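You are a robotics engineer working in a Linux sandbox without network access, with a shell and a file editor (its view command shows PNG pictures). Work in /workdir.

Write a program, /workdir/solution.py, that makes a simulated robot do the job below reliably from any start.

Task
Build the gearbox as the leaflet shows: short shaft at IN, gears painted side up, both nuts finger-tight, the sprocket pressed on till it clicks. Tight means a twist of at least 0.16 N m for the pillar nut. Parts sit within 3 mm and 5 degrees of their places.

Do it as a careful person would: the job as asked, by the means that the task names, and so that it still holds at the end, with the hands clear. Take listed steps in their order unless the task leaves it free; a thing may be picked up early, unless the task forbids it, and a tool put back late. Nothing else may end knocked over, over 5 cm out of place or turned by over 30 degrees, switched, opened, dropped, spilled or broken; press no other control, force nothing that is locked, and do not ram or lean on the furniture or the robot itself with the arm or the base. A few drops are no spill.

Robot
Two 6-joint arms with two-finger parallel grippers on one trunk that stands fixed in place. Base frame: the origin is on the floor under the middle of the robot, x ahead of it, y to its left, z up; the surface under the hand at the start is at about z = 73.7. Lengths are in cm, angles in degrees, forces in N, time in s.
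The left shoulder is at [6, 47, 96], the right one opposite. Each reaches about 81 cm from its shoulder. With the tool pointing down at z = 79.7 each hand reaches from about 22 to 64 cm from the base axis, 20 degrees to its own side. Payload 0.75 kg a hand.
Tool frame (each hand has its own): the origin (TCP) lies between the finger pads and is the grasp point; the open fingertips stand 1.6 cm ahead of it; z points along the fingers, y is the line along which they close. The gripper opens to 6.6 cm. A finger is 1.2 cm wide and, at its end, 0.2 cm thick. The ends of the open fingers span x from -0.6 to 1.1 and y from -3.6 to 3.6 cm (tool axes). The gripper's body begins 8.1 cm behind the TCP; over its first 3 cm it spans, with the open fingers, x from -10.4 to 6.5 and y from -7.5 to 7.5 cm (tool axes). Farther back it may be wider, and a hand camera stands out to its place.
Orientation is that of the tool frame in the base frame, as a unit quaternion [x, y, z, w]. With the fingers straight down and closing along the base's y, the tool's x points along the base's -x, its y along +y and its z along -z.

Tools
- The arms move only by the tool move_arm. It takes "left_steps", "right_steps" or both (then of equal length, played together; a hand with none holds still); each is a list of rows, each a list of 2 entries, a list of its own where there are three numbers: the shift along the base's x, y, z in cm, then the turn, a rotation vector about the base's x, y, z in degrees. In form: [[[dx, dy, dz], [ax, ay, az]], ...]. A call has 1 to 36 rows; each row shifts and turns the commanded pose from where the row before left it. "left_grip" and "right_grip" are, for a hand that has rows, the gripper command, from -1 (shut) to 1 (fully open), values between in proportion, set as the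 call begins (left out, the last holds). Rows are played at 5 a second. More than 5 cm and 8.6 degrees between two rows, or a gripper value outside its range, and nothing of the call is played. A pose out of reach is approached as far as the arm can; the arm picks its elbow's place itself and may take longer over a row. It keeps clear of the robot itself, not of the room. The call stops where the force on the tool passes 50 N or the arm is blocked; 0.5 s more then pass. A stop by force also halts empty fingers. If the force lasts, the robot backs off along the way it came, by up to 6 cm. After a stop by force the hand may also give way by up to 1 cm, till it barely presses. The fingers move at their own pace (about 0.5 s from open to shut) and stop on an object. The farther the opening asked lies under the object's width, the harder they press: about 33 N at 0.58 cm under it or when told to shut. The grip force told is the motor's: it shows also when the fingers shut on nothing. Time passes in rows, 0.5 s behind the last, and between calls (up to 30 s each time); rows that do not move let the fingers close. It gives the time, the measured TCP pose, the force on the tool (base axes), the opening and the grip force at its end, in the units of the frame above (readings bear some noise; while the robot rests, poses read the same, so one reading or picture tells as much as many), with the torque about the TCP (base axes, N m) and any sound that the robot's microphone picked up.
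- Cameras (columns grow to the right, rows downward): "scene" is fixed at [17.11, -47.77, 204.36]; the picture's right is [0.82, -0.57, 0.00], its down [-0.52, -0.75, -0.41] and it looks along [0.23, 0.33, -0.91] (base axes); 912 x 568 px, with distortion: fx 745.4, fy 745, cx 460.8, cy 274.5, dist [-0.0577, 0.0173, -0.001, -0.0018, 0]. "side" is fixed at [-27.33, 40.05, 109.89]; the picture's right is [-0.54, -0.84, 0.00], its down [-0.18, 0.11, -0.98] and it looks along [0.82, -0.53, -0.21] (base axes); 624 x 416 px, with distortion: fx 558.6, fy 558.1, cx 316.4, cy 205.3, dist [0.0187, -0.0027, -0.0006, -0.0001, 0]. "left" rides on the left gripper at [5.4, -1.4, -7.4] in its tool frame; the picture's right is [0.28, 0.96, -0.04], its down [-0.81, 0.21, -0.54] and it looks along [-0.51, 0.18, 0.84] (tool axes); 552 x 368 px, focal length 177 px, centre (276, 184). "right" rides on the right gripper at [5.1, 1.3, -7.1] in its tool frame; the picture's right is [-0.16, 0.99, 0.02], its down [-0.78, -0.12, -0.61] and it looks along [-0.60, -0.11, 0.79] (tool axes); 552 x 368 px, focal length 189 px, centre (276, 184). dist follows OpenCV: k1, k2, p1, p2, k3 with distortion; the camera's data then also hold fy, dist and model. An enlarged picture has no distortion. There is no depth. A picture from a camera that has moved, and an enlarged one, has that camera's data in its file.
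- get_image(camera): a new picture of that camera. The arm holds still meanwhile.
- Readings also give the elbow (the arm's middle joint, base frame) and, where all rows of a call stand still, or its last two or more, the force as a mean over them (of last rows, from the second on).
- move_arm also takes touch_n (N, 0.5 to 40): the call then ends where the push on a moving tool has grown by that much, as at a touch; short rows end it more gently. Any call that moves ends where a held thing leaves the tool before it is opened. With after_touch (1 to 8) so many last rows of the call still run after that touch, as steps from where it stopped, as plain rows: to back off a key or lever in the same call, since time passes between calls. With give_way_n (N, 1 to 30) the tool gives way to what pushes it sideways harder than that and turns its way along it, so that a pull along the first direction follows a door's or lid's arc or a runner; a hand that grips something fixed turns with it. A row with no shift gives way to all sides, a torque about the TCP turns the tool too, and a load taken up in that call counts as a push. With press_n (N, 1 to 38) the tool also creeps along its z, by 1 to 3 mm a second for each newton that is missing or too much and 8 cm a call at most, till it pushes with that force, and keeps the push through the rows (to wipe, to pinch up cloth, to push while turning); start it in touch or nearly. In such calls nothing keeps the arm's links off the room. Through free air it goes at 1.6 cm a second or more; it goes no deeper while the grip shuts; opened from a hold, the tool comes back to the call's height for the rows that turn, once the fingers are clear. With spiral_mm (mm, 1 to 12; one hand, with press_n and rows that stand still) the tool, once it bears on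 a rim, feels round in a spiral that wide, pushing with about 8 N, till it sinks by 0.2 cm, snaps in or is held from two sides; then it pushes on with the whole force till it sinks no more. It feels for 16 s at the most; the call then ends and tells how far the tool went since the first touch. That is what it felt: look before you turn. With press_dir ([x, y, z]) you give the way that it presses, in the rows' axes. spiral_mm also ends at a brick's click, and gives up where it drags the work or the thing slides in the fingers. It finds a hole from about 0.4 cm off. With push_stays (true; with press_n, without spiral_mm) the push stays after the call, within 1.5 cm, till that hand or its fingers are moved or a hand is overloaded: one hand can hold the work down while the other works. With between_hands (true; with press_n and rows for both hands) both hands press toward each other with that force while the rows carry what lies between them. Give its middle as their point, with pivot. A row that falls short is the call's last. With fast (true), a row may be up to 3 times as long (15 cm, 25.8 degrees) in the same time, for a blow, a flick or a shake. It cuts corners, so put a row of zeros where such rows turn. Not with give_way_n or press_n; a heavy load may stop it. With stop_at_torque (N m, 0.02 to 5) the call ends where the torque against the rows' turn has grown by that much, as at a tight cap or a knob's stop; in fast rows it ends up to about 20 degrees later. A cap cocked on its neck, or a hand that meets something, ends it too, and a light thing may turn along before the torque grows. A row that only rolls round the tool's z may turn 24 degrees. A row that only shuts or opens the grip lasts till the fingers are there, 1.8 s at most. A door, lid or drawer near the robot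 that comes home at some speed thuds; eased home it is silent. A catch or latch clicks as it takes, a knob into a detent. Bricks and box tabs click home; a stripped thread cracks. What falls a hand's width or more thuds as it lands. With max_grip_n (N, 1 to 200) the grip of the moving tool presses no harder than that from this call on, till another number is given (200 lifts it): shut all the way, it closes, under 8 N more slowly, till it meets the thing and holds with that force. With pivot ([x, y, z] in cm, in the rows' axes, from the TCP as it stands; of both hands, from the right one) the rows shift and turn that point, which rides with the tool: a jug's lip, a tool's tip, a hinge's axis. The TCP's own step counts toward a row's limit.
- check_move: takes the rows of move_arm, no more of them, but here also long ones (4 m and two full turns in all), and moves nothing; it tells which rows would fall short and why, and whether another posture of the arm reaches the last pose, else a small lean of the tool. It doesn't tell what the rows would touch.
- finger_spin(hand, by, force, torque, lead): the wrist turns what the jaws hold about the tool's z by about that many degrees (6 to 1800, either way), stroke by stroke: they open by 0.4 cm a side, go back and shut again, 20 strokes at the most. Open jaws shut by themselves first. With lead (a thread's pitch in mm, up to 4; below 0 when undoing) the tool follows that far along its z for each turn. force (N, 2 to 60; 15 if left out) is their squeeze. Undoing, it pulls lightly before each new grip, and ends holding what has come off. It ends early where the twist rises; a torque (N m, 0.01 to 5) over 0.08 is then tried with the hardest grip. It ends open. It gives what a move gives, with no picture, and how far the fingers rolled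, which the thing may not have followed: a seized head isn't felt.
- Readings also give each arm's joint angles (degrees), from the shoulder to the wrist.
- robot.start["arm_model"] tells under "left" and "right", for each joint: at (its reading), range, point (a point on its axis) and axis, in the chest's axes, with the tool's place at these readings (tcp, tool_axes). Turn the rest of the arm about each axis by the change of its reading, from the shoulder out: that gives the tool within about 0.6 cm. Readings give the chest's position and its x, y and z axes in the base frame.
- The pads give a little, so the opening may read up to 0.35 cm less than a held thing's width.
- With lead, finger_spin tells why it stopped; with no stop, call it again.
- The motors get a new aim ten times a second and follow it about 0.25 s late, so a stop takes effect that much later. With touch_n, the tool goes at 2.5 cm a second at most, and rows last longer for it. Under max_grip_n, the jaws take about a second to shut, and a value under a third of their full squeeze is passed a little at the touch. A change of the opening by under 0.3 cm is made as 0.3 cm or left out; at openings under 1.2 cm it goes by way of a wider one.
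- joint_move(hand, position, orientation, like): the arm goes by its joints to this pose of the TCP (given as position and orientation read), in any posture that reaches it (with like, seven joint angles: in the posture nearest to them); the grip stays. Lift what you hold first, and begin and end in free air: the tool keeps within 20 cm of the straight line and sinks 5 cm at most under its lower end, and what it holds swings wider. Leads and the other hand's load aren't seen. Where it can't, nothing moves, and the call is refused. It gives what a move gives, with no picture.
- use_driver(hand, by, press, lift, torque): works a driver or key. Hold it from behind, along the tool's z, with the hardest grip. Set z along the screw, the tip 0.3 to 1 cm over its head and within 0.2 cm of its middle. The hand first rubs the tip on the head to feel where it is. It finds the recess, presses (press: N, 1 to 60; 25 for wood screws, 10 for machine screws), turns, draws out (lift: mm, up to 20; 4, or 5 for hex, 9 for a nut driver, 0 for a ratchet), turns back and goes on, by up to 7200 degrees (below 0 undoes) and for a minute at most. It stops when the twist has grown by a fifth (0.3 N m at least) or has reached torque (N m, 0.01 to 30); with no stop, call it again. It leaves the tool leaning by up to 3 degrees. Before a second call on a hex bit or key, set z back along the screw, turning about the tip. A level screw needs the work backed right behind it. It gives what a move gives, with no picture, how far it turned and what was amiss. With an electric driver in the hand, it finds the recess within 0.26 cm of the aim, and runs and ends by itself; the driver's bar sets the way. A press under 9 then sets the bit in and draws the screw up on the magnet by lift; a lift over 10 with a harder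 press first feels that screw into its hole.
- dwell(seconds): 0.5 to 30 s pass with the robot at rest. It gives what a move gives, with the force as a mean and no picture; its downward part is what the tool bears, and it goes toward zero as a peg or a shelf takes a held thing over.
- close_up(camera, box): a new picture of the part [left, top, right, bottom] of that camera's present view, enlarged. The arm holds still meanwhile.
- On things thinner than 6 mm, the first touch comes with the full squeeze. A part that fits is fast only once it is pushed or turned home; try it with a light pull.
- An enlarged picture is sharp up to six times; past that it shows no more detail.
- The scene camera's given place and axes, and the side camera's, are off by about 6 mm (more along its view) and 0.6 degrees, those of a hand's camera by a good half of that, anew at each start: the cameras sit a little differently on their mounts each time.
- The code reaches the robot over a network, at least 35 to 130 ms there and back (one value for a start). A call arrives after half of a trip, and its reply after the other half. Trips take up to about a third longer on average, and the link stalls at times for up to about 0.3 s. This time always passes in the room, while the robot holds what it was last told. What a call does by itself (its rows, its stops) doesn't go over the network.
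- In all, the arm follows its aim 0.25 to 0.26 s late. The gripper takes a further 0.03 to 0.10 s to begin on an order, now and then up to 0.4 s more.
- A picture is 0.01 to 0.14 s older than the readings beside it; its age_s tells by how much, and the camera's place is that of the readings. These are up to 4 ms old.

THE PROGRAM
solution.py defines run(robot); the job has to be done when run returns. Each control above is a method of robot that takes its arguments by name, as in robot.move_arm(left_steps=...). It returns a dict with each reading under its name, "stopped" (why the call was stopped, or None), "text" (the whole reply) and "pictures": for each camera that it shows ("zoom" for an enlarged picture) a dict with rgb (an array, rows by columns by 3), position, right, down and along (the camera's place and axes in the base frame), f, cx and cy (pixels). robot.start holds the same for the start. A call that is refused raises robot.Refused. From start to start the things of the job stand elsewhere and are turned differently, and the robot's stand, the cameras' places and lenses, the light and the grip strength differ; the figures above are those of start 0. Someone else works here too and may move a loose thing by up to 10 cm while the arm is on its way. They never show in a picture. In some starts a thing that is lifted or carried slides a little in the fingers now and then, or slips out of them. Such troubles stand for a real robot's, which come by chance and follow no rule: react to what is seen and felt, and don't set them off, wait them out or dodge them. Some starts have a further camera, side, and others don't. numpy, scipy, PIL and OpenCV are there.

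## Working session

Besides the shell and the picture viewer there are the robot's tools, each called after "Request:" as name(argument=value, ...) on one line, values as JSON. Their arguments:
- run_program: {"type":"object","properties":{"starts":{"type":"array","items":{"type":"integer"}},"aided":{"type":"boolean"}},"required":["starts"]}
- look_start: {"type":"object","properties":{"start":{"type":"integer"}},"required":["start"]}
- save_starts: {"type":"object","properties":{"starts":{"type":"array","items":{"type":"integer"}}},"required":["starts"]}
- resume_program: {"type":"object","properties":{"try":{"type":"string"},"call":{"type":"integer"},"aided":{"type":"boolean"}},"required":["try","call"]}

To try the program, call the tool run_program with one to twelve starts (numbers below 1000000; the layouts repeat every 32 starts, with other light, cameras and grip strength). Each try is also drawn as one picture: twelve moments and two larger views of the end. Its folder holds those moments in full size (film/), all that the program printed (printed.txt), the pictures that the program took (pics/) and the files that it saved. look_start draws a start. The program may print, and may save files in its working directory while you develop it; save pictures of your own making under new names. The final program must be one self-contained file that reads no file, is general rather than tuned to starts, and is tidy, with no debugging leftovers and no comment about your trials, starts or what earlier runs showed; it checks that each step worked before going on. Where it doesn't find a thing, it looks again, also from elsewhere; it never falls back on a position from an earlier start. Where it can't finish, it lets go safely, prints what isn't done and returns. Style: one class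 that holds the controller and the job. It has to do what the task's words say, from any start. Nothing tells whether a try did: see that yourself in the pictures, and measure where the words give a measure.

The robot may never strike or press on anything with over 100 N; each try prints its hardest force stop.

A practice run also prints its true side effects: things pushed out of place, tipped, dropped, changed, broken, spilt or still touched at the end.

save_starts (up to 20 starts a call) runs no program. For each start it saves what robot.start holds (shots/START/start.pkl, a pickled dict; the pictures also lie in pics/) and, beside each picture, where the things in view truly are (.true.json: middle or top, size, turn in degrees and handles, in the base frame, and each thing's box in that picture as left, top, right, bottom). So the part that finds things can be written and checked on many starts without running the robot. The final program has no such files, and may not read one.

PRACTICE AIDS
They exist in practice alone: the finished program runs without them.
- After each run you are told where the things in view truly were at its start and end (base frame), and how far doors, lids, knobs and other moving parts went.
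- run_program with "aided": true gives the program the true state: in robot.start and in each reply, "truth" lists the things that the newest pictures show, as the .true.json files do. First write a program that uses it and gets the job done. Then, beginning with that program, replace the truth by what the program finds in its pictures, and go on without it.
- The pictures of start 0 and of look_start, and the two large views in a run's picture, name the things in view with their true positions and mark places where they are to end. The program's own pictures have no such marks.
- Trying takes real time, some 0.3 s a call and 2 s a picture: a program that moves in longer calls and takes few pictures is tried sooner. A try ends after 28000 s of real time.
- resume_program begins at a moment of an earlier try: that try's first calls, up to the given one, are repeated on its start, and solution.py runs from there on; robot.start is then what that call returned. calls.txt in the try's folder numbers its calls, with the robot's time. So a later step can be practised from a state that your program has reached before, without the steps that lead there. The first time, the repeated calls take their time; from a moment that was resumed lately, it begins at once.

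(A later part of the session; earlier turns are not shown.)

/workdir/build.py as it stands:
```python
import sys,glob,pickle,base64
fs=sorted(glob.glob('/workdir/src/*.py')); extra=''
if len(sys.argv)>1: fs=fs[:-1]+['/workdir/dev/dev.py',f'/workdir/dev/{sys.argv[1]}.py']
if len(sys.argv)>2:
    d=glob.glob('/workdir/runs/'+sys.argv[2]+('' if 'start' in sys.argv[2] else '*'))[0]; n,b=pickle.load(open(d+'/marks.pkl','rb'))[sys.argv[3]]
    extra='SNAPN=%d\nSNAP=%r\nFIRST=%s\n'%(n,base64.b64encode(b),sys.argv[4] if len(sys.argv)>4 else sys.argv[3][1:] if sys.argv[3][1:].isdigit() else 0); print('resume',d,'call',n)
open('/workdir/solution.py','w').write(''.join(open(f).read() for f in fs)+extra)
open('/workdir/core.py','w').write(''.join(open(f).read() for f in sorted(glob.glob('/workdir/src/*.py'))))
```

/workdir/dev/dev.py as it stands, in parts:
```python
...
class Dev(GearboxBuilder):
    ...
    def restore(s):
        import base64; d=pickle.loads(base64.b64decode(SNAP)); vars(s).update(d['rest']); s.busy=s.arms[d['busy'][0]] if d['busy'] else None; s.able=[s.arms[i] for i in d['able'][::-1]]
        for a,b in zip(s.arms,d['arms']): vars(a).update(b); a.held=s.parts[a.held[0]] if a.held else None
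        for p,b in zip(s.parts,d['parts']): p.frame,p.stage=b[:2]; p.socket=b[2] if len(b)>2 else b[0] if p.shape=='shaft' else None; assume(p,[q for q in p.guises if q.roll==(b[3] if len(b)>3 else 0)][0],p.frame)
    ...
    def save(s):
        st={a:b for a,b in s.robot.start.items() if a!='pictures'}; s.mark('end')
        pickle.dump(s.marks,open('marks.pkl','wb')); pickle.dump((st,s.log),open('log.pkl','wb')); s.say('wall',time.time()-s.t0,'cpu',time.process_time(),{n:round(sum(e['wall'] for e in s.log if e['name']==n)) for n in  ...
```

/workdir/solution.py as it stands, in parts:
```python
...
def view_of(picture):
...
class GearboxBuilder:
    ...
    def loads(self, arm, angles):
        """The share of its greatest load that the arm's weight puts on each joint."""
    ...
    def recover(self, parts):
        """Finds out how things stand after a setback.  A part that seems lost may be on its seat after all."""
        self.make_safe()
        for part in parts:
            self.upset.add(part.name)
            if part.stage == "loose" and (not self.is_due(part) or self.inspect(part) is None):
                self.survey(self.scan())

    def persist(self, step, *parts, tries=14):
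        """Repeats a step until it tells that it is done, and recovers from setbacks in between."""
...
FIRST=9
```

```bash
cd /workdir && python3 - <<'E'
s=open('build.py').read()
s=s.replace("print('resume',d,'call',n)","""print('resume',d,'call',n)
    import dl,zlib; r=dl.Run(d); sc=[i for i,e in enumerate(r.pe) if e['args'].get('camera')=='scene']; extra+='BEFORE=%r\\n'%base64.b64encode(zlib.compress(pickle.dumps(r.pic(sc[1]))))""")
open('build.py','w').write(s)
s=open('dev/dev.py').read()
s=s.replace("import base64; d=","import base64,zlib; s.before=s.latest=view_of(pickle.loads(zlib.decompress(base64.b64decode(BEFORE)))); d=")
open('dev/dev.py','w').write(s)
E
cat > dev/cock2.py <<'E'
def run(robot):
    x=Dev(robot)
    try:
        x.restore(); b=x.parts[FIRST]
        x.recover([b]); x.persist(x.install,b,tries=5)
    except Exception: traceback.print_exc()
    x.save()
E
python3 build.py cock2 044_start81 safe509 9; ls -la solution.py
```

```text
resume /workdir/runs/044_start81 call 509
-rw-r--r-- 1 agent agent 1406306 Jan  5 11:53 solution.py
```

Request:
resume_program(try="044_start81", call=509, aided=true)

```text
start 81: the program ran to its end; ended at 1102 s after 138 calls; force stops 0; side effects: none; picture: runs/047_start81/film.png
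truly, at the start (base frame, cm): short shaft middle [56.3, 34.4, 78.1], turned -84.0 degrees; long shaft middle [56.9, 28.8, 78.9], turned -84.0 degrees; small red gear middle [58.8, -0.4, 74.2], turned -142.0 degrees; large red gear middle [33.6, 6.1, 74.2], turned 167.0 degrees; large yellow gear middle [60.4, 10.7, 74.2], turned -109.0 degrees; small yellow gear middle [44.9, -14.3, 74.2], turned -4.0 degrees; small blue gear middle [61.1, 35.5, 74.2], turned 162.0 degrees; large blue gear middle [43.4, -1.1, 74.2], turned -46.0 degrees; ball bearing middle [50.3, 33.4, 74.1], turned 63.0 degrees; ball bearing middle [48.9, -19.1, 74.1], turned 38.0 degrees; bearing plate middle [40.0, 13.3, 74.1], turned -74.0 degrees; pillar nut middle [36.6, 26.3, 74.2], turned 147.0 degrees; pillar nut middle [49.4, 24.8, 74.2], turned -37.0 degrees; chain sprocket middle [46.0, 30.3, 74.2], turned 51.0 degrees; oil pipe middle [41.3, -28.6, 77.1], turned -84.0 degrees; tappet bucket middle [52.6, -24.9, 74.7], turned -103.0 degrees
truly, at the end (base frame, cm): short shaft middle [51.5, 14.5, 78.7], turned -89.0 degrees; long shaft middle [52.0, 10.3, 79.5], turned -93.0 degrees; small red gear middle [51.5, 14.5, 77.7], turned -56.0 degrees; large red gear middle [52.0, 10.4, 77.7], turned -138.0 degrees; large yellow gear middle [51.5, 14.5, 79.1], turned -142.0 degrees; small yellow gear middle [52.0, 10.4, 79.1], turned 160.0 degrees; small blue gear middle [51.5, 14.5, 80.5], turned 67.0 degrees; large blue gear middle [52.0, 10.4, 80.5], turned -45.0 degrees; ball bearing middle [51.5, 14.5, 81.8], turned 43.0 degrees; ball bearing middle [52.0, 10.3, 81.8], turned -180.0 degrees; bearing plate middle [40.0, 13.3, 74.1], turned -74.0 degrees; pillar nut middle [36.6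, 26.3, 74.2], turned 147.0 degrees; pillar nut middle [49.4, 24.8, 74.2], turned -37.0 degrees; chain sprocket middle [46.0, 30.3, 74.2], turned 51.0 degrees; gearbox leaflet middle [78.3, 9.1, 86.4], turned -80.0 degrees; camshaft middle [42.5, -47.6, 76.8], turned -84.0 degrees
```

```bash
cd /workdir; python3 build.py full; cat sum.sh; cat final.py
```

```text
#!/bin/bash
for d in /workdir/runs/$1*; do echo "## $(basename $d) $(grep 'MARK end' $d/out.txt) $(cat $d/printed.txt|cut -c1-400)"; awk '/MARK p/{p=$4} /SETBACK|relay|REPLY|anchor ref|no holder/{ if ($0 ~ /torque grew|heard: snap/ || ($0 ~ /SETBACK stopped/)) next; print "  ",p,$0}' $d/out.txt | sed 's/; the commanded pose is now the measured one//' | cut -c1-150 | head -${2:-12}; done
import glob,re,ast,sys
s=''.join(open(f).read() for f in sorted(glob.glob('/workdir/src/*.py')))
s=re.sub(r'^ *else:\n *self\.note\(.*\n','',s,flags=re.M); s=re.sub(r'^ *self\.note\(.*\n','',s,flags=re.M)
s=re.sub(r'    def (note|truly)\(.*\n +pass\n\n','',s); s=re.sub(r'\n{4,}','\n\n\n',s)
t=ast.parse(s); open('/workdir/solution.py','w').write(s)
for n,l in enumerate(s.split('\n')):
    if len(l)>120 or l!=l.rstrip(): print(len(l),l)
W=re.findall(r'\w+',s)
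for n in ast.walk(t):
    if isinstance(n,ast.FunctionDef):
        if W.count(n.name)<2 and n.name not in('run','__init__'): print('unused',n.name)
        N=[x for x in ast.walk(n) if isinstance(x,ast.Name)]; u={x.id for x in N if isinstance(x.ctx,ast.Store)}|{a.arg for a in n.args.args}; u-={x.id for x in N if isinstance(x.ctx,ast.Load)}|{'_'}
        if u: print(n.name,'unused',u)
print([w for w in set(W) if w.isupper() and len(w)>2 and W.count(w)<2],len(s.split('\n')),'lines')
```

Request:
run_program(starts=[47,48,49,50,51,52,53,54,55,56,57,59], aided=true)

```text
start 47: the program ran to its end; ended at 1245 s after 743 calls; force stops 0; side effects: none; picture: runs/048_start47/film.png
truly, at the start (base frame, cm): short shaft middle [53.6, 4.8, 77.9], turned -89.0 degrees; long shaft middle [53.5, 10.3, 78.7], turned -89.0 degrees; small red gear middle [37.6, -13.6, 74.0], turned 18.0 degrees; large red gear middle [40.9, -38.2, 74.0], turned -65.0 degrees; large yellow gear middle [56.5, -3.6, 74.0], turned 2.0 degrees; small yellow gear middle [36.6, -30.8, 74.0], turned -45.0 degrees; small blue gear middle [32.0, -21.5, 74.0], turned 60.0 degrees; large blue gear middle [42.7, 2.6, 74.0], turned -92.0 degrees; ball bearing middle [31.9, 10.7, 74.0], turned 147.0 degrees; ball bearing middle [57.5, -31.3, 74.0], turned -16.0 degrees; bearing plate middle [28.4, -9.1, 73.9], turned 109.0 degrees; pillar nut middle [56.1, -20.7, 74.0], turned -22.0 degrees; pillar nut middle [42.2, 9.5, 74.0], turned -157.0 degrees; chain sprocket middle [44.1, -29.0, 74.1], turned 80.0 degrees; oil pipe middle [33.1, -51.1, 76.8], turned -89.0 degrees; tappet bucket middle [45.3, -46.4, 74.7], turned -84.0 degrees
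truly, at the end (base frame, cm): short shaft middle [47.0, -9.1, 78.5], turned -58.0 degrees; long shaft middle [47.1, -13.2, 79.2], turned -75.0 degrees; small red gear middle [47.0, -9.1, 77.5], turned 18.0 degrees; large red gear middle [47.1, -13.2, 77.5], turned -156.0 degrees; large yellow gear middle [47.0, -9.0, 78.8], turned 57.0 degrees; small yellow gear middle [47.1, -13.2, 78.8], turned -91.0 degrees; small blue gear middle [47.0, -9.0, 80.2], turned 10.0 degrees; large blue gear middle [47.1, -13.2, 80.2], turned -36.0 degrees; ball bearing middle [47.1, -13.2, 81.5], turned 151.0 degrees; ball bearing middle [47.0, -9.1, 81.6], turned 19.0 degrees; bearing plate middle [47.1, -11.1, 82.1], turned 91.0 degrees; pillar nut middle [46.9, -3.9, 83.4], turned 159.0 degrees; pillar nut middle [47.2, -18.4, 83.4], turned 53.0 degrees; chain sprocket middle [47.1, -13.2, 83.6], turned 98.0 degrees; oil pipe middle [33.1, -51.1, 76.8], turned -89.0 degrees; tappet bucket middle [45.3, -46.4, 74.7], turned -84.0 degrees

start 48: the program ran to its end; ended at 2523 s after 1271 calls; force stops 0; side effects: none; picture: runs/048_start48/film.png
truly, at the start (base frame, cm): short shaft middle [58.0, 10.9, 77.9], turned -85.0 degrees; long shaft middle [57.5, 16.4, 78.7], turned -85.0 degrees; small red gear middle [36.2, -32.5, 74.0], turned 84.0 degrees; large red gear middle [51.2, 21.0, 74.0], turned 101.0 degrees; large yellow gear middle [61.3, -3.6, 74.0], turned 111.0 degrees; small yellow gear middle [44.1, 9.0, 74.0], turned -66.0 degrees; small blue gear middle [34.1, 14.7, 74.0], turned -99.0 degrees; large blue gear middle [50.8, -23.5, 74.0], turned 17.0 degrees; ball bearing middle [56.6, -25.2, 74.0], turned -1.0 degrees; ball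 bearing middle [31.6, 3.3, 74.0], turned 76.0 degrees; bearing plate middle [38.1, -2.0, 73.9], turned -82.0 degrees; pillar nut middle [49.8, -35.8, 74.0], turned 164.0 degrees; pillar nut middle [66.3, -28.5, 74.0], turned -156.0 degrees; chain sprocket middle [38.9, -17.8, 74.1], turned 65.0 degrees; tappet bucket middle [45.7, -40.2, 74.7], turned -54.0 degrees; tappet bucket middle [55.1, -36.2, 74.7], turned -53.0 degrees
truly, at the end (base frame, cm): short shaft middle [52.3, -3.3, 78.5], turned -63.0 degrees; long shaft middle [52.6, -7.5, 79.3], turned -78.0 degrees; small red gear middle [52.2, -3.3, 77.5], turned -13.0 degrees; large red gear middle [52.6, -7.4, 77.5], turned 131.0 degrees; large yellow gear middle [52.2, -3.3, 78.9], turned 91.0 degrees; small yellow gear middle [52.6, -7.5, 78.9], turned -47.0 degrees; small blue gear middle [52.3, -3.3, 80.2], turned -44.0 degrees; large blue gear middle [52.6, -7.5, 80.2], turned 141.0 degrees; ball bearing middle [52.6, -7.5, 81.6], turned 29.0 degrees; ball bearing middle [52.3, -3.3, 81.6], turned 66.0 degrees; bearing plate middle [52.5, -5.4, 82.2], turned -85.0 degrees; pillar nut middle [51.8, 1.9, 83.4], turned -148.0 degrees; pillar nut middle [53.1, -12.7, 83.4], turned -138.0 degrees; chain sprocket middle [52.6, -7.5, 83.6], turned 20.0 degrees; oil pipe middle [41.0, -46.1, 76.7], turned -85.0 degrees; tappet bucket middle [45.7, -40.2, 74.7], turned -54.0 degrees

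start 49: the program ran to its end; ended at 1517 s after 908 calls; force stops 0; side effects: none; picture: runs/048_start49/film.png
truly, at the start (base frame, cm): short shaft middle [56.3, 34.4, 78.1], turned -83.0 degrees; long shaft middle [56.9, 28.8, 78.9], turned -83.0 degrees; small red gear middle [58.8, -0.4, 74.2], turned -142.0 degrees; large red gear middle [33.6, 6.1, 74.2], turned 167.0 degrees; large yellow gear middle [60.4, 10.7, 74.2], turned -109.0 degrees; small yellow gear middle [44.9, -14.3, 74.2], turned -4.0 degrees; small blue gear middle [61.1, 35.5, 74.2], turned 162.0 degrees; large blue gear middle [43.4, -1.1, 74.2], turned -46.0 degrees; ball bearing middle [50.3, 33.4, 74.1], turned 63.0 degrees; ball bearing middle [48.9, -19.1, 74.1], turned 38.0 degrees; bearing plate middle [40.0, 13.3, 74.1], turned -74.0 degrees; pillar nut middle [36.6, 26.3, 74.2], turned 147.0 degrees; pillar nut middle [49.4, 24.8, 74.2], turned -37.0 degrees; chain sprocket middle [46.0, 30.3, 74.2], turned 51.0 degrees; oil pipe middle [41.3, -28.6, 77.1], turned -83.0 degrees
truly, at the end (base frame, cm): short shaft middle [51.5, 14.5, 78.7], turned -94.0 degrees; long shaft middle [52.0, 10.4, 79.5], turned -92.0 degrees; small red gear middle [51.5, 14.6, 77.7], turned -56.0 degrees; large red gear middle [52.0, 10.4, 77.7], turned -133.0 degrees; large yellow gear middle [51.5, 14.5, 79.1], turned 172.0 degrees; small yellow gear middle [52.0, 10.3, 79.1], turned 160.0 degrees; small blue gear middle [51.5, 14.5, 80.5], turned 72.0 degrees; large blue gear middle [52.0, 10.3, 80.5], turned -46.0 degrees; ball bearing middle [51.5, 14.5, 81.8], turned 48.0 degrees; ball bearing middle [52.0, 10.4, 81.8], turned -153.0 degrees; bearing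 plate middle [51.7, 12.4, 82.4], turned -84.0 degrees; pillar nut middle [50.9, 19.8, 83.7], turned 128.0 degrees; pillar nut middle [52.6, 5.1, 83.7], turned -98.0 degrees; chain sprocket middle [52.0, 10.4, 83.9], turned 79.0 degrees; camshaft middle [42.5, -47.6, 76.8], turned -83.0 degrees; oil pipe middle [41.3, -28.6, 77.1], turned -83.0 degrees

start 50: the program ran to its end; ended at 1684 s after 972 calls; force stops 0; side effects: none; picture: runs/048_start50/film.png
truly, at the start (base frame, cm): short shaft middle [63.2, 19.5, 78.0], turned -101.0 degrees; long shaft middle [62.2, 14.4, 78.7], turned -101.0 degrees; small red gear middle [36.9, 21.9, 74.3], turned -55.0 degrees; large red gear middle [49.9, 22.2, 74.3], turned 98.0 degrees; large yellow gear middle [39.3, -25.7, 74.3], turned 49.0 degrees; small yellow gear middle [43.1, -14.7, 74.3], turned 161.0 degrees; small blue gear middle [36.2, -9.4, 74.3], turned -85.0 degrees; large blue gear middle [59.2, -11.7, 74.3], turned 102.0 degrees; ball bearing middle [33.5, -18.1, 74.3], turned 144.0 degrees; ball bearing middle [34.2, 9.4, 74.3], turned -89.0 degrees; bearing plate middle [42.6, 8.1, 74.2], turned -95.0 degrees; pillar nut middle [32.9, 0.9, 74.3], turned 27.0 degrees; pillar nut middle [43.3, 21.8, 74.3], turned 3.0 degrees; chain sprocket middle [46.0, -24.9, 74.4], turned -154.0 degrees; tappet bucket middle [42.2, -32.6, 75.0], turned -101.0 degrees; oil pipe middle [29.9, -35.7, 76.8], turned -101.0 degrees
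truly, at the end (base frame, cm): short shaft middle [52.6, 2.1, 78.6], turned -116.0 degrees; long shaft middle [51.9, -1.8, 79.3], turned -109.0 degrees; small red gear middle [52.7, 2.1, 77.6], turned 45.0 degrees; large red gear middle [51.9, -1.8, 77.6], turned 117.0 degrees; large yellow gear middle [52.6, 2.1, 78.9], turned 174.0 degrees; small yellow gear middle [51.9, -1.8, 78.9], turned 100.0 degrees; small blue gear middle [52.7, 2.1, 80.2], turned -11.0 degrees; large blue gear middle [51.9, -1.8, 80.2], turned 116.0 degrees; ball bearing middle [51.9, -1.8, 81.5], turned 66.0 degrees; ball bearing middle [52.6, 2.1, 81.5], turned -42.0 degrees; bearing plate middle [52.2, 0.1, 82.0], turned -101.0 degrees; pillar nut middle [50.9, -6.6, 83.2], turned -163.0 degrees; pillar nut middle [53.6, 6.9, 83.2], turned -128.0 degrees; chain sprocket middle [51.9, -1.8, 83.4], turned 73.0 degrees; oil pipe middle [29.9, -35.7, 76.8], turned -101.0 degrees; tappet bucket middle [33.8, -39.7, 75.0], turned -115.0 degrees

start 51: the program ran to its end; ended at 1496 s after 869 calls; force stops 0; side effects: none; picture: runs/048_start51/film.png
truly, at the start (base frame, cm): short shaft middle [56.4, 12.3, 77.9], turned -85.0 degrees; long shaft middle [55.9, 17.7, 78.6], turned -85.0 degrees; small red gear middle [50.9, -26.1, 74.1], turned -86.0 degrees; large red gear middle [34.2, -20.1, 74.1], turned 134.0 degrees; large yellow gear middle [36.6, 14.2, 74.1], turned -20.0 degrees; small yellow gear middle [35.3, -13.6, 74.1], turned 54.0 degrees; small blue gear middle [43.6, -9.4, 74.1], turned -161.0 degrees; large blue gear middle [41.3, 4.3, 74.1], turned 112.0 degrees; ball bearing middle [63.5, 24.0, 74.0], turned 97.0 degrees; ball bearing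 middle [60.3, -12.6, 74.0], turned -109.0 degrees; bearing plate middle [33.0, 0.8, 74.0], turned -68.0 degrees; pillar nut middle [31.1, 12.1, 74.1], turned 130.0 degrees; pillar nut middle [55.1, -27.9, 74.1], turned 78.0 degrees; chain sprocket middle [37.3, -34.3, 74.1], turned -60.0 degrees; oil pipe middle [39.0, -44.7, 76.8], turned -85.0 degrees; tappet bucket middle [42.9, -39.0, 74.8], turned -130.0 degrees
truly, at the end (base frame, cm): short shaft middle [50.5, -2.0, 78.4], turned -75.0 degrees; long shaft middle [50.9, -6.1, 79.2], turned -79.0 degrees; small red gear middle [50.6, -2.0, 77.5], turned 48.0 degrees; large red gear middle [50.9, -6.1, 77.5], turned 78.0 degrees; large yellow gear middle [50.6, -2.0, 78.8], turned 29.0 degrees; small yellow gear middle [50.9, -6.1, 78.8], turned 13.0 degrees; small blue gear middle [50.5, -2.0, 80.2], turned -77.0 degrees; large blue gear middle [50.9, -6.1, 80.2], turned 122.0 degrees; ball bearing middle [50.5, -2.0, 81.5], turned 77.0 degrees; ball bearing middle [50.9, -6.1, 81.5], turned -44.0 degrees; bearing plate middle [50.7, -4.1, 82.0], turned -85.0 degrees; pillar nut middle [50.1, 3.1, 83.3], turned 58.0 degrees; pillar nut middle [51.3, -11.2, 83.3], turned -77.0 degrees; chain sprocket middle [50.9, -6.1, 83.5], turned 112.0 degrees; oil pipe middle [39.0, -44.7, 76.8], turned -85.0 degrees; tappet bucket middle [45.3, -46.1, 74.8], turned -70.0 degrees

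start 52: the program ran to its end; ended at 1554 s after 883 calls; force stops 0; side effects: none; picture: runs/048_start52/film.png
truly, at the start (base frame, cm): short shaft middle [54.3, 30.8, 78.5], turned -84.0 degrees; long shaft middle [54.9, 25.6, 79.2], turned -84.0 degrees; small red gear middle [57.9, 13.2, 74.8], turned -33.0 degrees; large red gear middle [48.6, -7.4, 74.8], turned 64.0 degrees; large yellow gear middle [39.3, 34.7, 74.8], turned 4.0 degrees; small yellow gear middle [38.4, 27.5, 74.8], turned -25.0 degrees; small blue gear middle [36.4, -1.8, 74.8], turned 26.0 degrees; large blue gear middle [44.0, 28.3, 74.8], turned 146.0 degrees; ball bearing middle [49.3, -15.2, 74.8], turned -89.0 degrees; ball bearing middle [35.0, -25.1, 74.8], turned 112.0 degrees; bearing plate middle [35.2, 9.6, 74.7], turned -7.0 degrees; pillar nut middle [43.5, -14.9, 74.8], turned -29.0 degrees; pillar nut middle [26.7, 26.4, 74.8], turned -66.0 degrees; chain sprocket middle [58.4, -1.8, 74.8], turned 77.0 degrees; oil pipe middle [39.1, -31.9, 77.4], turned -84.0 degrees; tappet bucket middle [53.4, -27.9, 75.5], turned -127.0 degrees
truly, at the end (base frame, cm): short shaft middle [49.4, 11.0, 79.1], turned -90.0 degrees; long shaft middle [49.9, 7.1, 79.8], turned -90.0 degrees; small red gear middle [49.4, 11.1, 78.1], turned -32.0 degrees; large red gear middle [49.9, 7.1, 78.1], turned 49.0 degrees; large yellow gear middle [49.5, 11.1, 79.4], turned 40.0 degrees; small yellow gear middle [49.9, 7.1, 79.4], turned 65.0 degrees; small blue gear middle [49.4, 11.0, 80.7], turned 41.0 degrees; large blue gear middle [49.9, 7.1, 80.7], turned 171.0 degrees; ball bearing middle [49.5, 11.0, 82.1], turned -24.0 degrees; ball bearing middle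 [49.9, 7.1, 82.0], turned -63.0 degrees; bearing plate middle [49.7, 9.1, 82.6], turned -83.0 degrees; pillar nut middle [50.4, 2.1, 83.8], turned -66.0 degrees; pillar nut middle [48.9, 16.0, 83.8], turned 34.0 degrees; chain sprocket middle [49.9, 7.1, 84.0], turned 96.0 degrees; camshaft middle [40.2, -51.0, 77.7], turned -84.0 degrees; oil pipe middle [39.1, -31.9, 77.4], turned -84.0 degrees

start 53: the program ran to its end; ended at 1752 s after 996 calls; force stops 0; side effects: none; picture: runs/048_start53/film.png
truly, at the start (base frame, cm): short shaft middle [54.1, 21.3, 77.6], turned -75.0 degrees; long shaft middle [52.7, 26.5, 78.3], turned -75.0 degrees; small red gear middle [30.1, 4.8, 73.8], turned -169.0 degrees; large red gear middle [44.6, 20.5, 73.8], turned 48.0 degrees; large yellow gear middle [53.4, -11.9, 73.8], turned 137.0 degrees; small yellow gear middle [40.3, -14.4, 73.8], turned -86.0 degrees; small blue gear middle [27.0, 19.8, 73.8], turned 15.0 degrees; large blue gear middle [38.9, -7.6, 73.8], turned -72.0 degrees; ball bearing middle [46.1, 26.1, 73.8], turned 153.0 degrees; ball bearing middle [57.7, 9.3, 73.8], turned 85.0 degrees; bearing plate middle [37.2, 6.7, 73.7], turned -80.0 degrees; pillar nut middle [64.2, -9.8, 73.8], turned 1.0 degrees; pillar nut middle [52.1, -25.3, 73.8], turned 146.0 degrees; chain sprocket middle [64.4, -17.5, 73.9], turned 4.0 degrees; orange plug lead middle [41.0, 57.3, 73.5]; tappet bucket middle [53.2, -31.0, 74.4], turned -87.0 degrees
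truly, at the end (base frame, cm): short shaft middle [50.8, 6.1, 78.1], turned -73.0 degrees; long shaft middle [51.8, 2.3, 78.9], turned -65.0 degrees; small red gear middle [50.7, 6.2, 77.2], turned -119.0 degrees; large red gear middle [51.7, 2.3, 77.2], turned 68.0 degrees; large yellow gear middle [50.7, 6.1, 78.5], turned 157.0 degrees; small yellow gear middle [51.8, 2.2, 78.5], turned -25.0 degrees; small blue gear middle [50.8, 6.1, 79.8], turned 95.0 degrees; large blue gear middle [51.8, 2.2, 79.8], turned -61.0 degrees; ball bearing middle [50.8, 6.1, 81.2], turned 156.0 degrees; ball bearing middle [51.8, 2.2, 81.2], turned 99.0 degrees; bearing plate middle [51.3, 4.2, 81.7], turned -75.0 degrees; pillar nut middle [49.5, 11.1, 82.9], turned 92.0 degrees; pillar nut middle [53.0, -2.7, 82.9], turned -137.0 degrees; chain sprocket middle [51.8, 2.3, 83.1], turned 56.0 degrees; oil pipe middle [46.7, -37.8, 76.4], turned -75.0 degrees; camshaft middle [50.5, -56.6, 76.6], turned -75.0 degrees

start 54: the program ran to its end; ended at 1806 s after 1152 calls; force stops 0; side effects: none; picture: runs/048_start54/film.png
truly, at the start (base frame, cm): short shaft middle [56.3, 20.7, 79.5], turned -80.0 degrees; long shaft middle [57.3, 15.2, 80.3], turned -80.0 degrees; small red gear middle [42.9, 9.0, 75.6], turned -155.0 degrees; large red gear middle [46.3, 19.5, 75.6], turned -173.0 degrees; large yellow gear middle [47.3, -15.5, 75.6], turned 176.0 degrees; small yellow gear middle [33.5, 15.1, 75.6], turned 146.0 degrees; small blue gear middle [38.1, -31.1, 75.6], turned -65.0 degrees; large blue gear middle [54.3, -30.0, 75.6], turned -154.0 degrees; ball bearing middle [61.1, -13.2, 75.5], turned 92.0 degrees; ball bearing middle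 [68.0, -27.4, 75.5], turned 171.0 degrees; bearing plate middle [38.1, 2.4, 75.5], turned -78.0 degrees; pillar nut middle [59.0, 4.9, 75.6], turned -57.0 degrees; pillar nut middle [47.1, 14.1, 75.6], turned -31.0 degrees; chain sprocket middle [53.9, -18.3, 75.6], turned -134.0 degrees; oil pipe middle [45.0, -43.0, 78.0], turned -80.0 degrees; tappet bucket middle [49.7, -40.2, 76.1], turned -93.0 degrees
truly, at the end (base frame, cm): short shaft middle [52.7, 0.6, 80.1], turned -86.0 degrees; long shaft middle [53.4, -3.5, 80.9], turned -75.0 degrees; small red gear middle [52.7, 0.5, 79.0], turned -143.0 degrees; large red gear middle [53.4, -3.6, 79.0], turned -135.0 degrees; large yellow gear middle [52.7, 0.6, 80.4], turned 156.0 degrees; small yellow gear middle [53.4, -3.5, 80.4], turned 154.0 degrees; small blue gear middle [52.7, 0.6, 81.8], turned -160.0 degrees; large blue gear middle [53.4, -3.5, 81.8], turned -33.0 degrees; ball bearing middle [52.7, 0.6, 83.2], turned 52.0 degrees; ball bearing middle [53.4, -3.5, 83.2], turned -168.0 degrees; bearing plate middle [53.0, -1.4, 83.8], turned -80.0 degrees; pillar nut middle [54.3, -8.7, 85.1], turned -156.0 degrees; pillar nut middle [51.8, 5.8, 85.1], turned 37.0 degrees; chain sprocket middle [53.4, -3.5, 85.3], turned -146.0 degrees; oil pipe middle [45.0, -43.0, 78.0], turned -80.0 degrees; orange plug lead middle [44.9, 56.0, 75.2]

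start 55: the program ran to its end; ended at 1346 s after 756 calls; force stops 0; side effects: none; picture: runs/048_start55/film.png
truly, at the start (base frame, cm): short shaft middle [55.2, 16.8, 79.2], turned -96.0 degrees; long shaft middle [54.6, 11.3, 79.9], turned -96.0 degrees; small red gear middle [46.3, 11.3, 75.3], turned 76.0 degrees; large red gear middle [42.3, -17.7, 75.3], turned -68.0 degrees; large yellow gear middle [34.4, 17.7, 75.3], turned -127.0 degrees; small yellow gear middle [32.1, -12.8, 75.3], turned -95.0 degrees; small blue gear middle [45.8, -27.6, 75.3], turned -153.0 degrees; large blue gear middle [48.9, -22.5, 75.3], turned -46.0 degrees; ball bearing middle [45.7, 16.5, 75.3], turned 166.0 degrees; ball bearing middle [35.1, -3.8, 75.3], turned -57.0 degrees; bearing plate middle [28.3, 7.2, 75.2], turned -96.0 degrees; pillar nut middle [28.7, -19.2, 75.3], turned 71.0 degrees; pillar nut middle [37.6, 7.4, 75.3], turned -150.0 degrees; chain sprocket middle [54.6, -15.0, 75.4], turned -129.0 degrees; tappet bucket middle [37.2, -36.6, 75.9], turned -147.0 degrees; tappet bucket middle [44.2, -33.8, 75.9], turned -150.0 degrees
truly, at the end (base frame, cm): short shaft middle [46.2, -1.6, 79.7], turned -110.0 degrees; long shaft middle [45.8, -5.7, 80.5], turned -94.0 degrees; small red gear middle [46.2, -1.6, 78.7], turned 74.0 degrees; large red gear middle [45.7, -5.7, 78.7], turned -93.0 degrees; large yellow gear middle [46.2, -1.6, 80.1], turned -77.0 degrees; small yellow gear middle [45.8, -5.7, 80.1], turned -140.0 degrees; small blue gear middle [46.2, -1.6, 81.5], turned -142.0 degrees; large blue gear middle [45.8, -5.7, 81.5], turned -51.0 degrees; ball bearing middle [46.2, -1.6, 82.8], turned -169.0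 degrees; ball bearing middle [45.8, -5.7, 82.8], turned -67.0 degrees; bearing plate middle [46.0, -3.6, 83.4], turned -96.0 degrees; pillar nut middle [45.2, -10.8, 84.7], turned 87.0 degrees; pillar nut middle [46.7, 3.6, 84.7], turned -49.0 degrees; chain sprocket middle [45.8, -5.7, 84.8], turned -115.0 degrees; oil pipe middle [26.9, -41.4, 77.9], turned -96.0 degrees; tappet bucket middle [35.2, -47.6, 75.9], turned -59.0 degrees

start 56: the program ran to its end; ended at 1303 s after 710 calls; force stops 0; side effects: none; picture: runs/048_start56/film.png
truly, at the start (base frame, cm): short shaft middle [44.3, 31.6, 78.1], turned -76.0 degrees; long shaft middle [45.7, 26.5, 78.8], turned -76.0 degrees; small red gear middle [40.6, 23.2, 74.4], turned -162.0 degrees; large red gear middle [53.7, 35.6, 74.4], turned 46.0 degrees; large yellow gear middle [31.2, 21.0, 74.4], turned 22.0 degrees; small yellow gear middle [29.5, -1.5, 74.4], turned -46.0 degrees; small blue gear middle [55.6, -2.5, 74.4], turned 59.0 degrees; large blue gear middle [30.6, 29.6, 74.4], turned -25.0 degrees; ball bearing middle [48.3, -20.0, 74.3], turned -104.0 degrees; ball bearing middle [32.1, -11.8, 74.3], turned 82.0 degrees; bearing plate middle [23.1, 12.5, 74.3], turned 87.0 degrees; pillar nut middle [25.8, 28.3, 74.4], turned 24.0 degrees; pillar nut middle [54.5, -14.2, 74.4], turned -167.0 degrees; chain sprocket middle [49.8, -9.5, 74.4], turned -55.0 degrees; tappet bucket middle [43.5, -25.2, 75.1], turned -101.0 degrees; oil pipe middle [38.1, -32.6, 77.0], turned -76.0 degrees
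truly, at the end (base frame, cm): short shaft middle [42.3, 11.3, 78.6], turned -108.0 degrees; long shaft middle [43.3, 7.5, 79.4], turned -73.0 degrees; small red gear middle [42.3, 11.3, 77.7], turned -102.0 degrees; large red gear middle [43.3, 7.5, 77.7], turned 30.0 degrees; large yellow gear middle [42.3, 11.3, 79.0], turned 58.0 degrees; small yellow gear middle [43.3, 7.5, 79.0], turned -5.0 degrees; small blue gear middle [42.3, 11.3, 80.3], turned 166.0 degrees; large blue gear middle [43.3, 7.5, 80.3], turned 46.0 degrees; ball bearing middle [43.3, 7.5, 81.6], turned 24.0 degrees; ball bearing middle [42.3, 11.3, 81.6], turned 77.0 degrees; bearing plate middle [42.8, 9.5, 82.2], turned 104.0 degrees; pillar nut middle [41.1, 16.2, 83.4], turned -152.0 degrees; pillar nut middle [44.5, 2.6, 83.4], turned -58.0 degrees; chain sprocket middle [43.3, 7.5, 83.6], turned -69.0 degrees; camshaft middle [41.8, -51.5, 77.4], turned -76.0 degrees; oil pipe middle [38.1, -32.6, 77.0], turned -76.0 degrees

start 57: the program ran to its end; ended at 1632 s after 975 calls; force stops 0; side effects: none; picture: runs/048_start57/film.png
truly, at the start (base frame, cm): short shaft middle [57.7, 25.3, 78.7], turned -90.0 degrees; long shaft middle [57.7, 19.7, 79.5], turned -90.0 degrees; small red gear middle [58.1, -7.9, 74.8], turned 179.0 degrees; large red gear middle [30.6, -16.5, 74.8], turned 23.0 degrees; large yellow gear middle [44.8, -23.8, 74.8], turned -69.0 degrees; small yellow gear middle [51.9, 24.2, 74.8], turned 9.0 degrees; small blue gear middle [37.7, -5.6, 74.8], turned 64.0 degrees; large blue gear middle [42.6, 23.4, 74.8], turned 78.0 degrees; ball bearing middle [49.3, 30.2, 74.8], turned -67.0 degrees; ball bearing middle [47.6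, 20.8, 74.8], turned 91.0 degrees; bearing plate middle [33.7, 10.1, 74.7], turned 77.0 degrees; pillar nut middle [33.2, 22.0, 74.8], turned 67.0 degrees; pillar nut middle [51.8, -13.2, 74.8], turned 26.0 degrees; chain sprocket middle [44.9, -14.3, 74.9], turned -57.0 degrees; oil pipe middle [36.2, -35.7, 77.6], turned -90.0 degrees; tappet bucket middle [48.7, -31.2, 75.5], turned -54.0 degrees
truly, at the end (base frame, cm): short shaft middle [50.9, 6.1, 79.3], turned -99.0 degrees; long shaft middle [50.9, 1.9, 80.1], turned -86.0 degrees; small red gear middle [50.9, 6.1, 78.3], turned -96.0 degrees; large red gear middle [50.9, 1.9, 78.3], turned -42.0 degrees; large yellow gear middle [50.9, 6.0, 79.7], turned 38.0 degrees; small yellow gear middle [50.9, 1.9, 79.7], turned -10.0 degrees; small blue gear middle [50.8, 6.0, 81.1], turned 75.0 degrees; large blue gear middle [50.9, 1.8, 81.1], turned 94.0 degrees; ball bearing middle [50.9, 6.1, 82.5], turned -52.0 degrees; ball bearing middle [50.9, 1.9, 82.6], turned 117.0 degrees; bearing plate middle [50.9, 4.0, 83.0], turned 91.0 degrees; pillar nut middle [50.8, 11.3, 84.3], turned 25.0 degrees; pillar nut middle [50.9, -3.5, 84.3], turned -121.0 degrees; chain sprocket middle [50.9, 1.9, 84.5], turned -67.0 degrees; oil pipe middle [36.2, -35.7, 77.6], turned -90.0 degrees; camshaft middle [35.4, -54.9, 77.6], turned -90.0 degrees

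start 59: the program ran to its end; ended at 1262 s after 683 calls; force stops 0; side effects: none; picture: runs/048_start59/film.png
truly, at the start (base frame, cm): short shaft middle [45.3, 31.4, 78.1], turned -77.0 degrees; long shaft middle [46.5, 26.1, 78.9], turned -77.0 degrees; small red gear middle [40.4, 26.8, 74.3], turned 90.0 degrees; large red gear middle [35.8, -17.0, 74.3], turned 12.0 degrees; large yellow gear middle [23.5, 24.5, 74.3], turned -23.0 degrees; small yellow gear middle [34.5, 9.3, 74.3], turned 176.0 degrees; small blue gear middle [51.7, 10.7, 74.3], turned -54.0 degrees; large blue gear middle [45.6, -18.8, 74.3], turned 122.0 degrees; ball bearing middle [42.9, -5.3, 74.2], turned -146.0 degrees; ball bearing middle [28.7, 0.2, 74.2], turned 143.0 degrees; bearing plate middle [44.1, 38.6, 74.2], turned 164.0 degrees; pillar nut middle [37.2, 23.5, 74.3], turned 99.0 degrees; pillar nut middle [54.4, -5.9, 74.3], turned -163.0 degrees; chain sprocket middle [51.8, -11.9, 74.3], turned 117.0 degrees; tappet bucket middle [39.6, -27.5, 74.8], turned -130.0 degrees; oil pipe middle [37.4, -32.8, 76.8], turned -77.0 degrees
truly, at the end (base frame, cm): short shaft middle [42.7, 11.1, 78.7], turned -107.0 degrees; long shaft middle [43.6, 7.1, 79.4], turned -66.0 degrees; small red gear middle [42.7, 11.1, 77.7], turned 164.0 degrees; large red gear middle [43.6, 7.1, 77.7], turned -58.0 degrees; large yellow gear middle [42.7, 11.1, 79.0], turned 81.0 degrees; small yellow gear middle [43.7, 7.1, 79.0], turned 65.0 degrees; small blue gear middle [42.8, 11.1, 80.4], turned -54.0 degrees; large blue gear middle [43.6, 7.2, 80.4], turned -119.0 degrees; ball bearing middle [43.6, 7.1, 81.7], turned -160.0 degrees; ball bearing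 middle [42.7, 11.1, 81.7], turned 167.0 degrees; bearing plate middle [43.1, 9.2, 82.3], turned -77.0 degrees; pillar nut middle [41.6, 16.1, 83.5], turned -108.0 degrees; pillar nut middle [44.8, 2.1, 83.5], turned -18.0 degrees; chain sprocket middle [43.6, 7.1, 83.7], turned 115.0 degrees; camshaft middle [40.7, -51.6, 77.0], turned -77.0 degrees; oil pipe middle [37.4, -32.8, 76.8], turned -77.0 degrees
```

```bash
cd /workdir; ./sum.sh 048 10
```

```text
## 048_start47 743 p237 MARK end t=1244 
   p4 193 p94 relay large yellow gear right 24 0 17.4 [33.58  0.66 73.23]
## 048_start48 1271 p467 MARK end t=2522 
   p1 218 p106 SETBACK a move is out of reach
   p1 407 p187 SETBACK a move is out of reach
   p1 504 p234 SETBACK a move is out of reach
   p4 600 p283 relay large yellow gear right 40 0 7.4 [ 34.54 -25.08  73.18]
   p7 724 p331 SETBACK the large blue gear is not where it was
   p12 1125 p432 relay nut right 30 0 10.3 [32.47 -1.17 73.15]
## 048_start49 908 p276 MARK end t=1516 
   p2 227 p101 relay small red gear right 40 0 5.0 [34.17 -1.69 73.62]
   p5 335 p143 relay small yellow gear right 30 0 1.5 [33.91  1.27 73.54]
   p9 472 p197 relay bearing right 30 0 1.5 [33.9   1.27 73.53]
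## 048_start50 972 p293 MARK end t=1683 
   p6 258 p122 SETBACK the small blue gear is not where it was
   p6 299 p148 REPLY stopped in row 8 (right hand): the held thing left the tool ['heard: thud']
   p6 331 p168 relay small blue gear left 44 -118 6.3 [40.34 -9.92 77.69]
## 048_start51 869 p253 MARK end t=1495 
   p12 716 p214 relay nut right 24 0 9.7 [30.82  0.38 73.26]
## 048_start52 883 p268 MARK end t=1553 
   p3 169 p87 SETBACK the large red gear is not where it was
   p8 344 p169 relay bearing right 24 0 1.0 [31.51  0.72 74.12]
## 048_start53 996 p300 MARK end t=1752 
   p2 158 p83 REPLY stopped in row 1 (left hand): the held thing left the tool ['heard: thud']
   p5 299 p147 relay small yellow gear right 30 0 1.1 [31.41  5.35 73.19]
   p11 534 p233 relay nut right 35 0 4.2 [32.95 -0.45 73.19]
   p12 676 p261 relay nut right 30 0 10.2 [32.96 -0.46 73.17]
## 048_start54 1152 p259 MARK end t=1806 
   p12 811 p224 relay nut left 24 0 5.3 [33.19  1.23 74.63]
## 048_start55 756 p256 MARK end t=1345 
   p2 141 p77 REPLY stopped in row 4 (left hand): the held thing left the tool []
## 048_start56 710 p236 MARK end t=1302 
   p6 264 p125 relay small blue gear right 30 0 1.9 [26.52 -1.07 73.81]
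## 048_start57 975 p316 MARK end t=1632 
   p1 109 p62 REPLY stopped in row 7 (left hand): the held thing left the tool []
   p2 166 p95 relay small red gear right 30 0 2.9 [32.31 -5.18 73.99]
   p9 415 p193 REPLY stopped in row 6 (left hand): the held thing left the tool []
   p10 504 p234 REPLY stopped in row 6 (left hand): the held thing left the tool []
## 048_start59 683 p223 MARK end t=1262 
```

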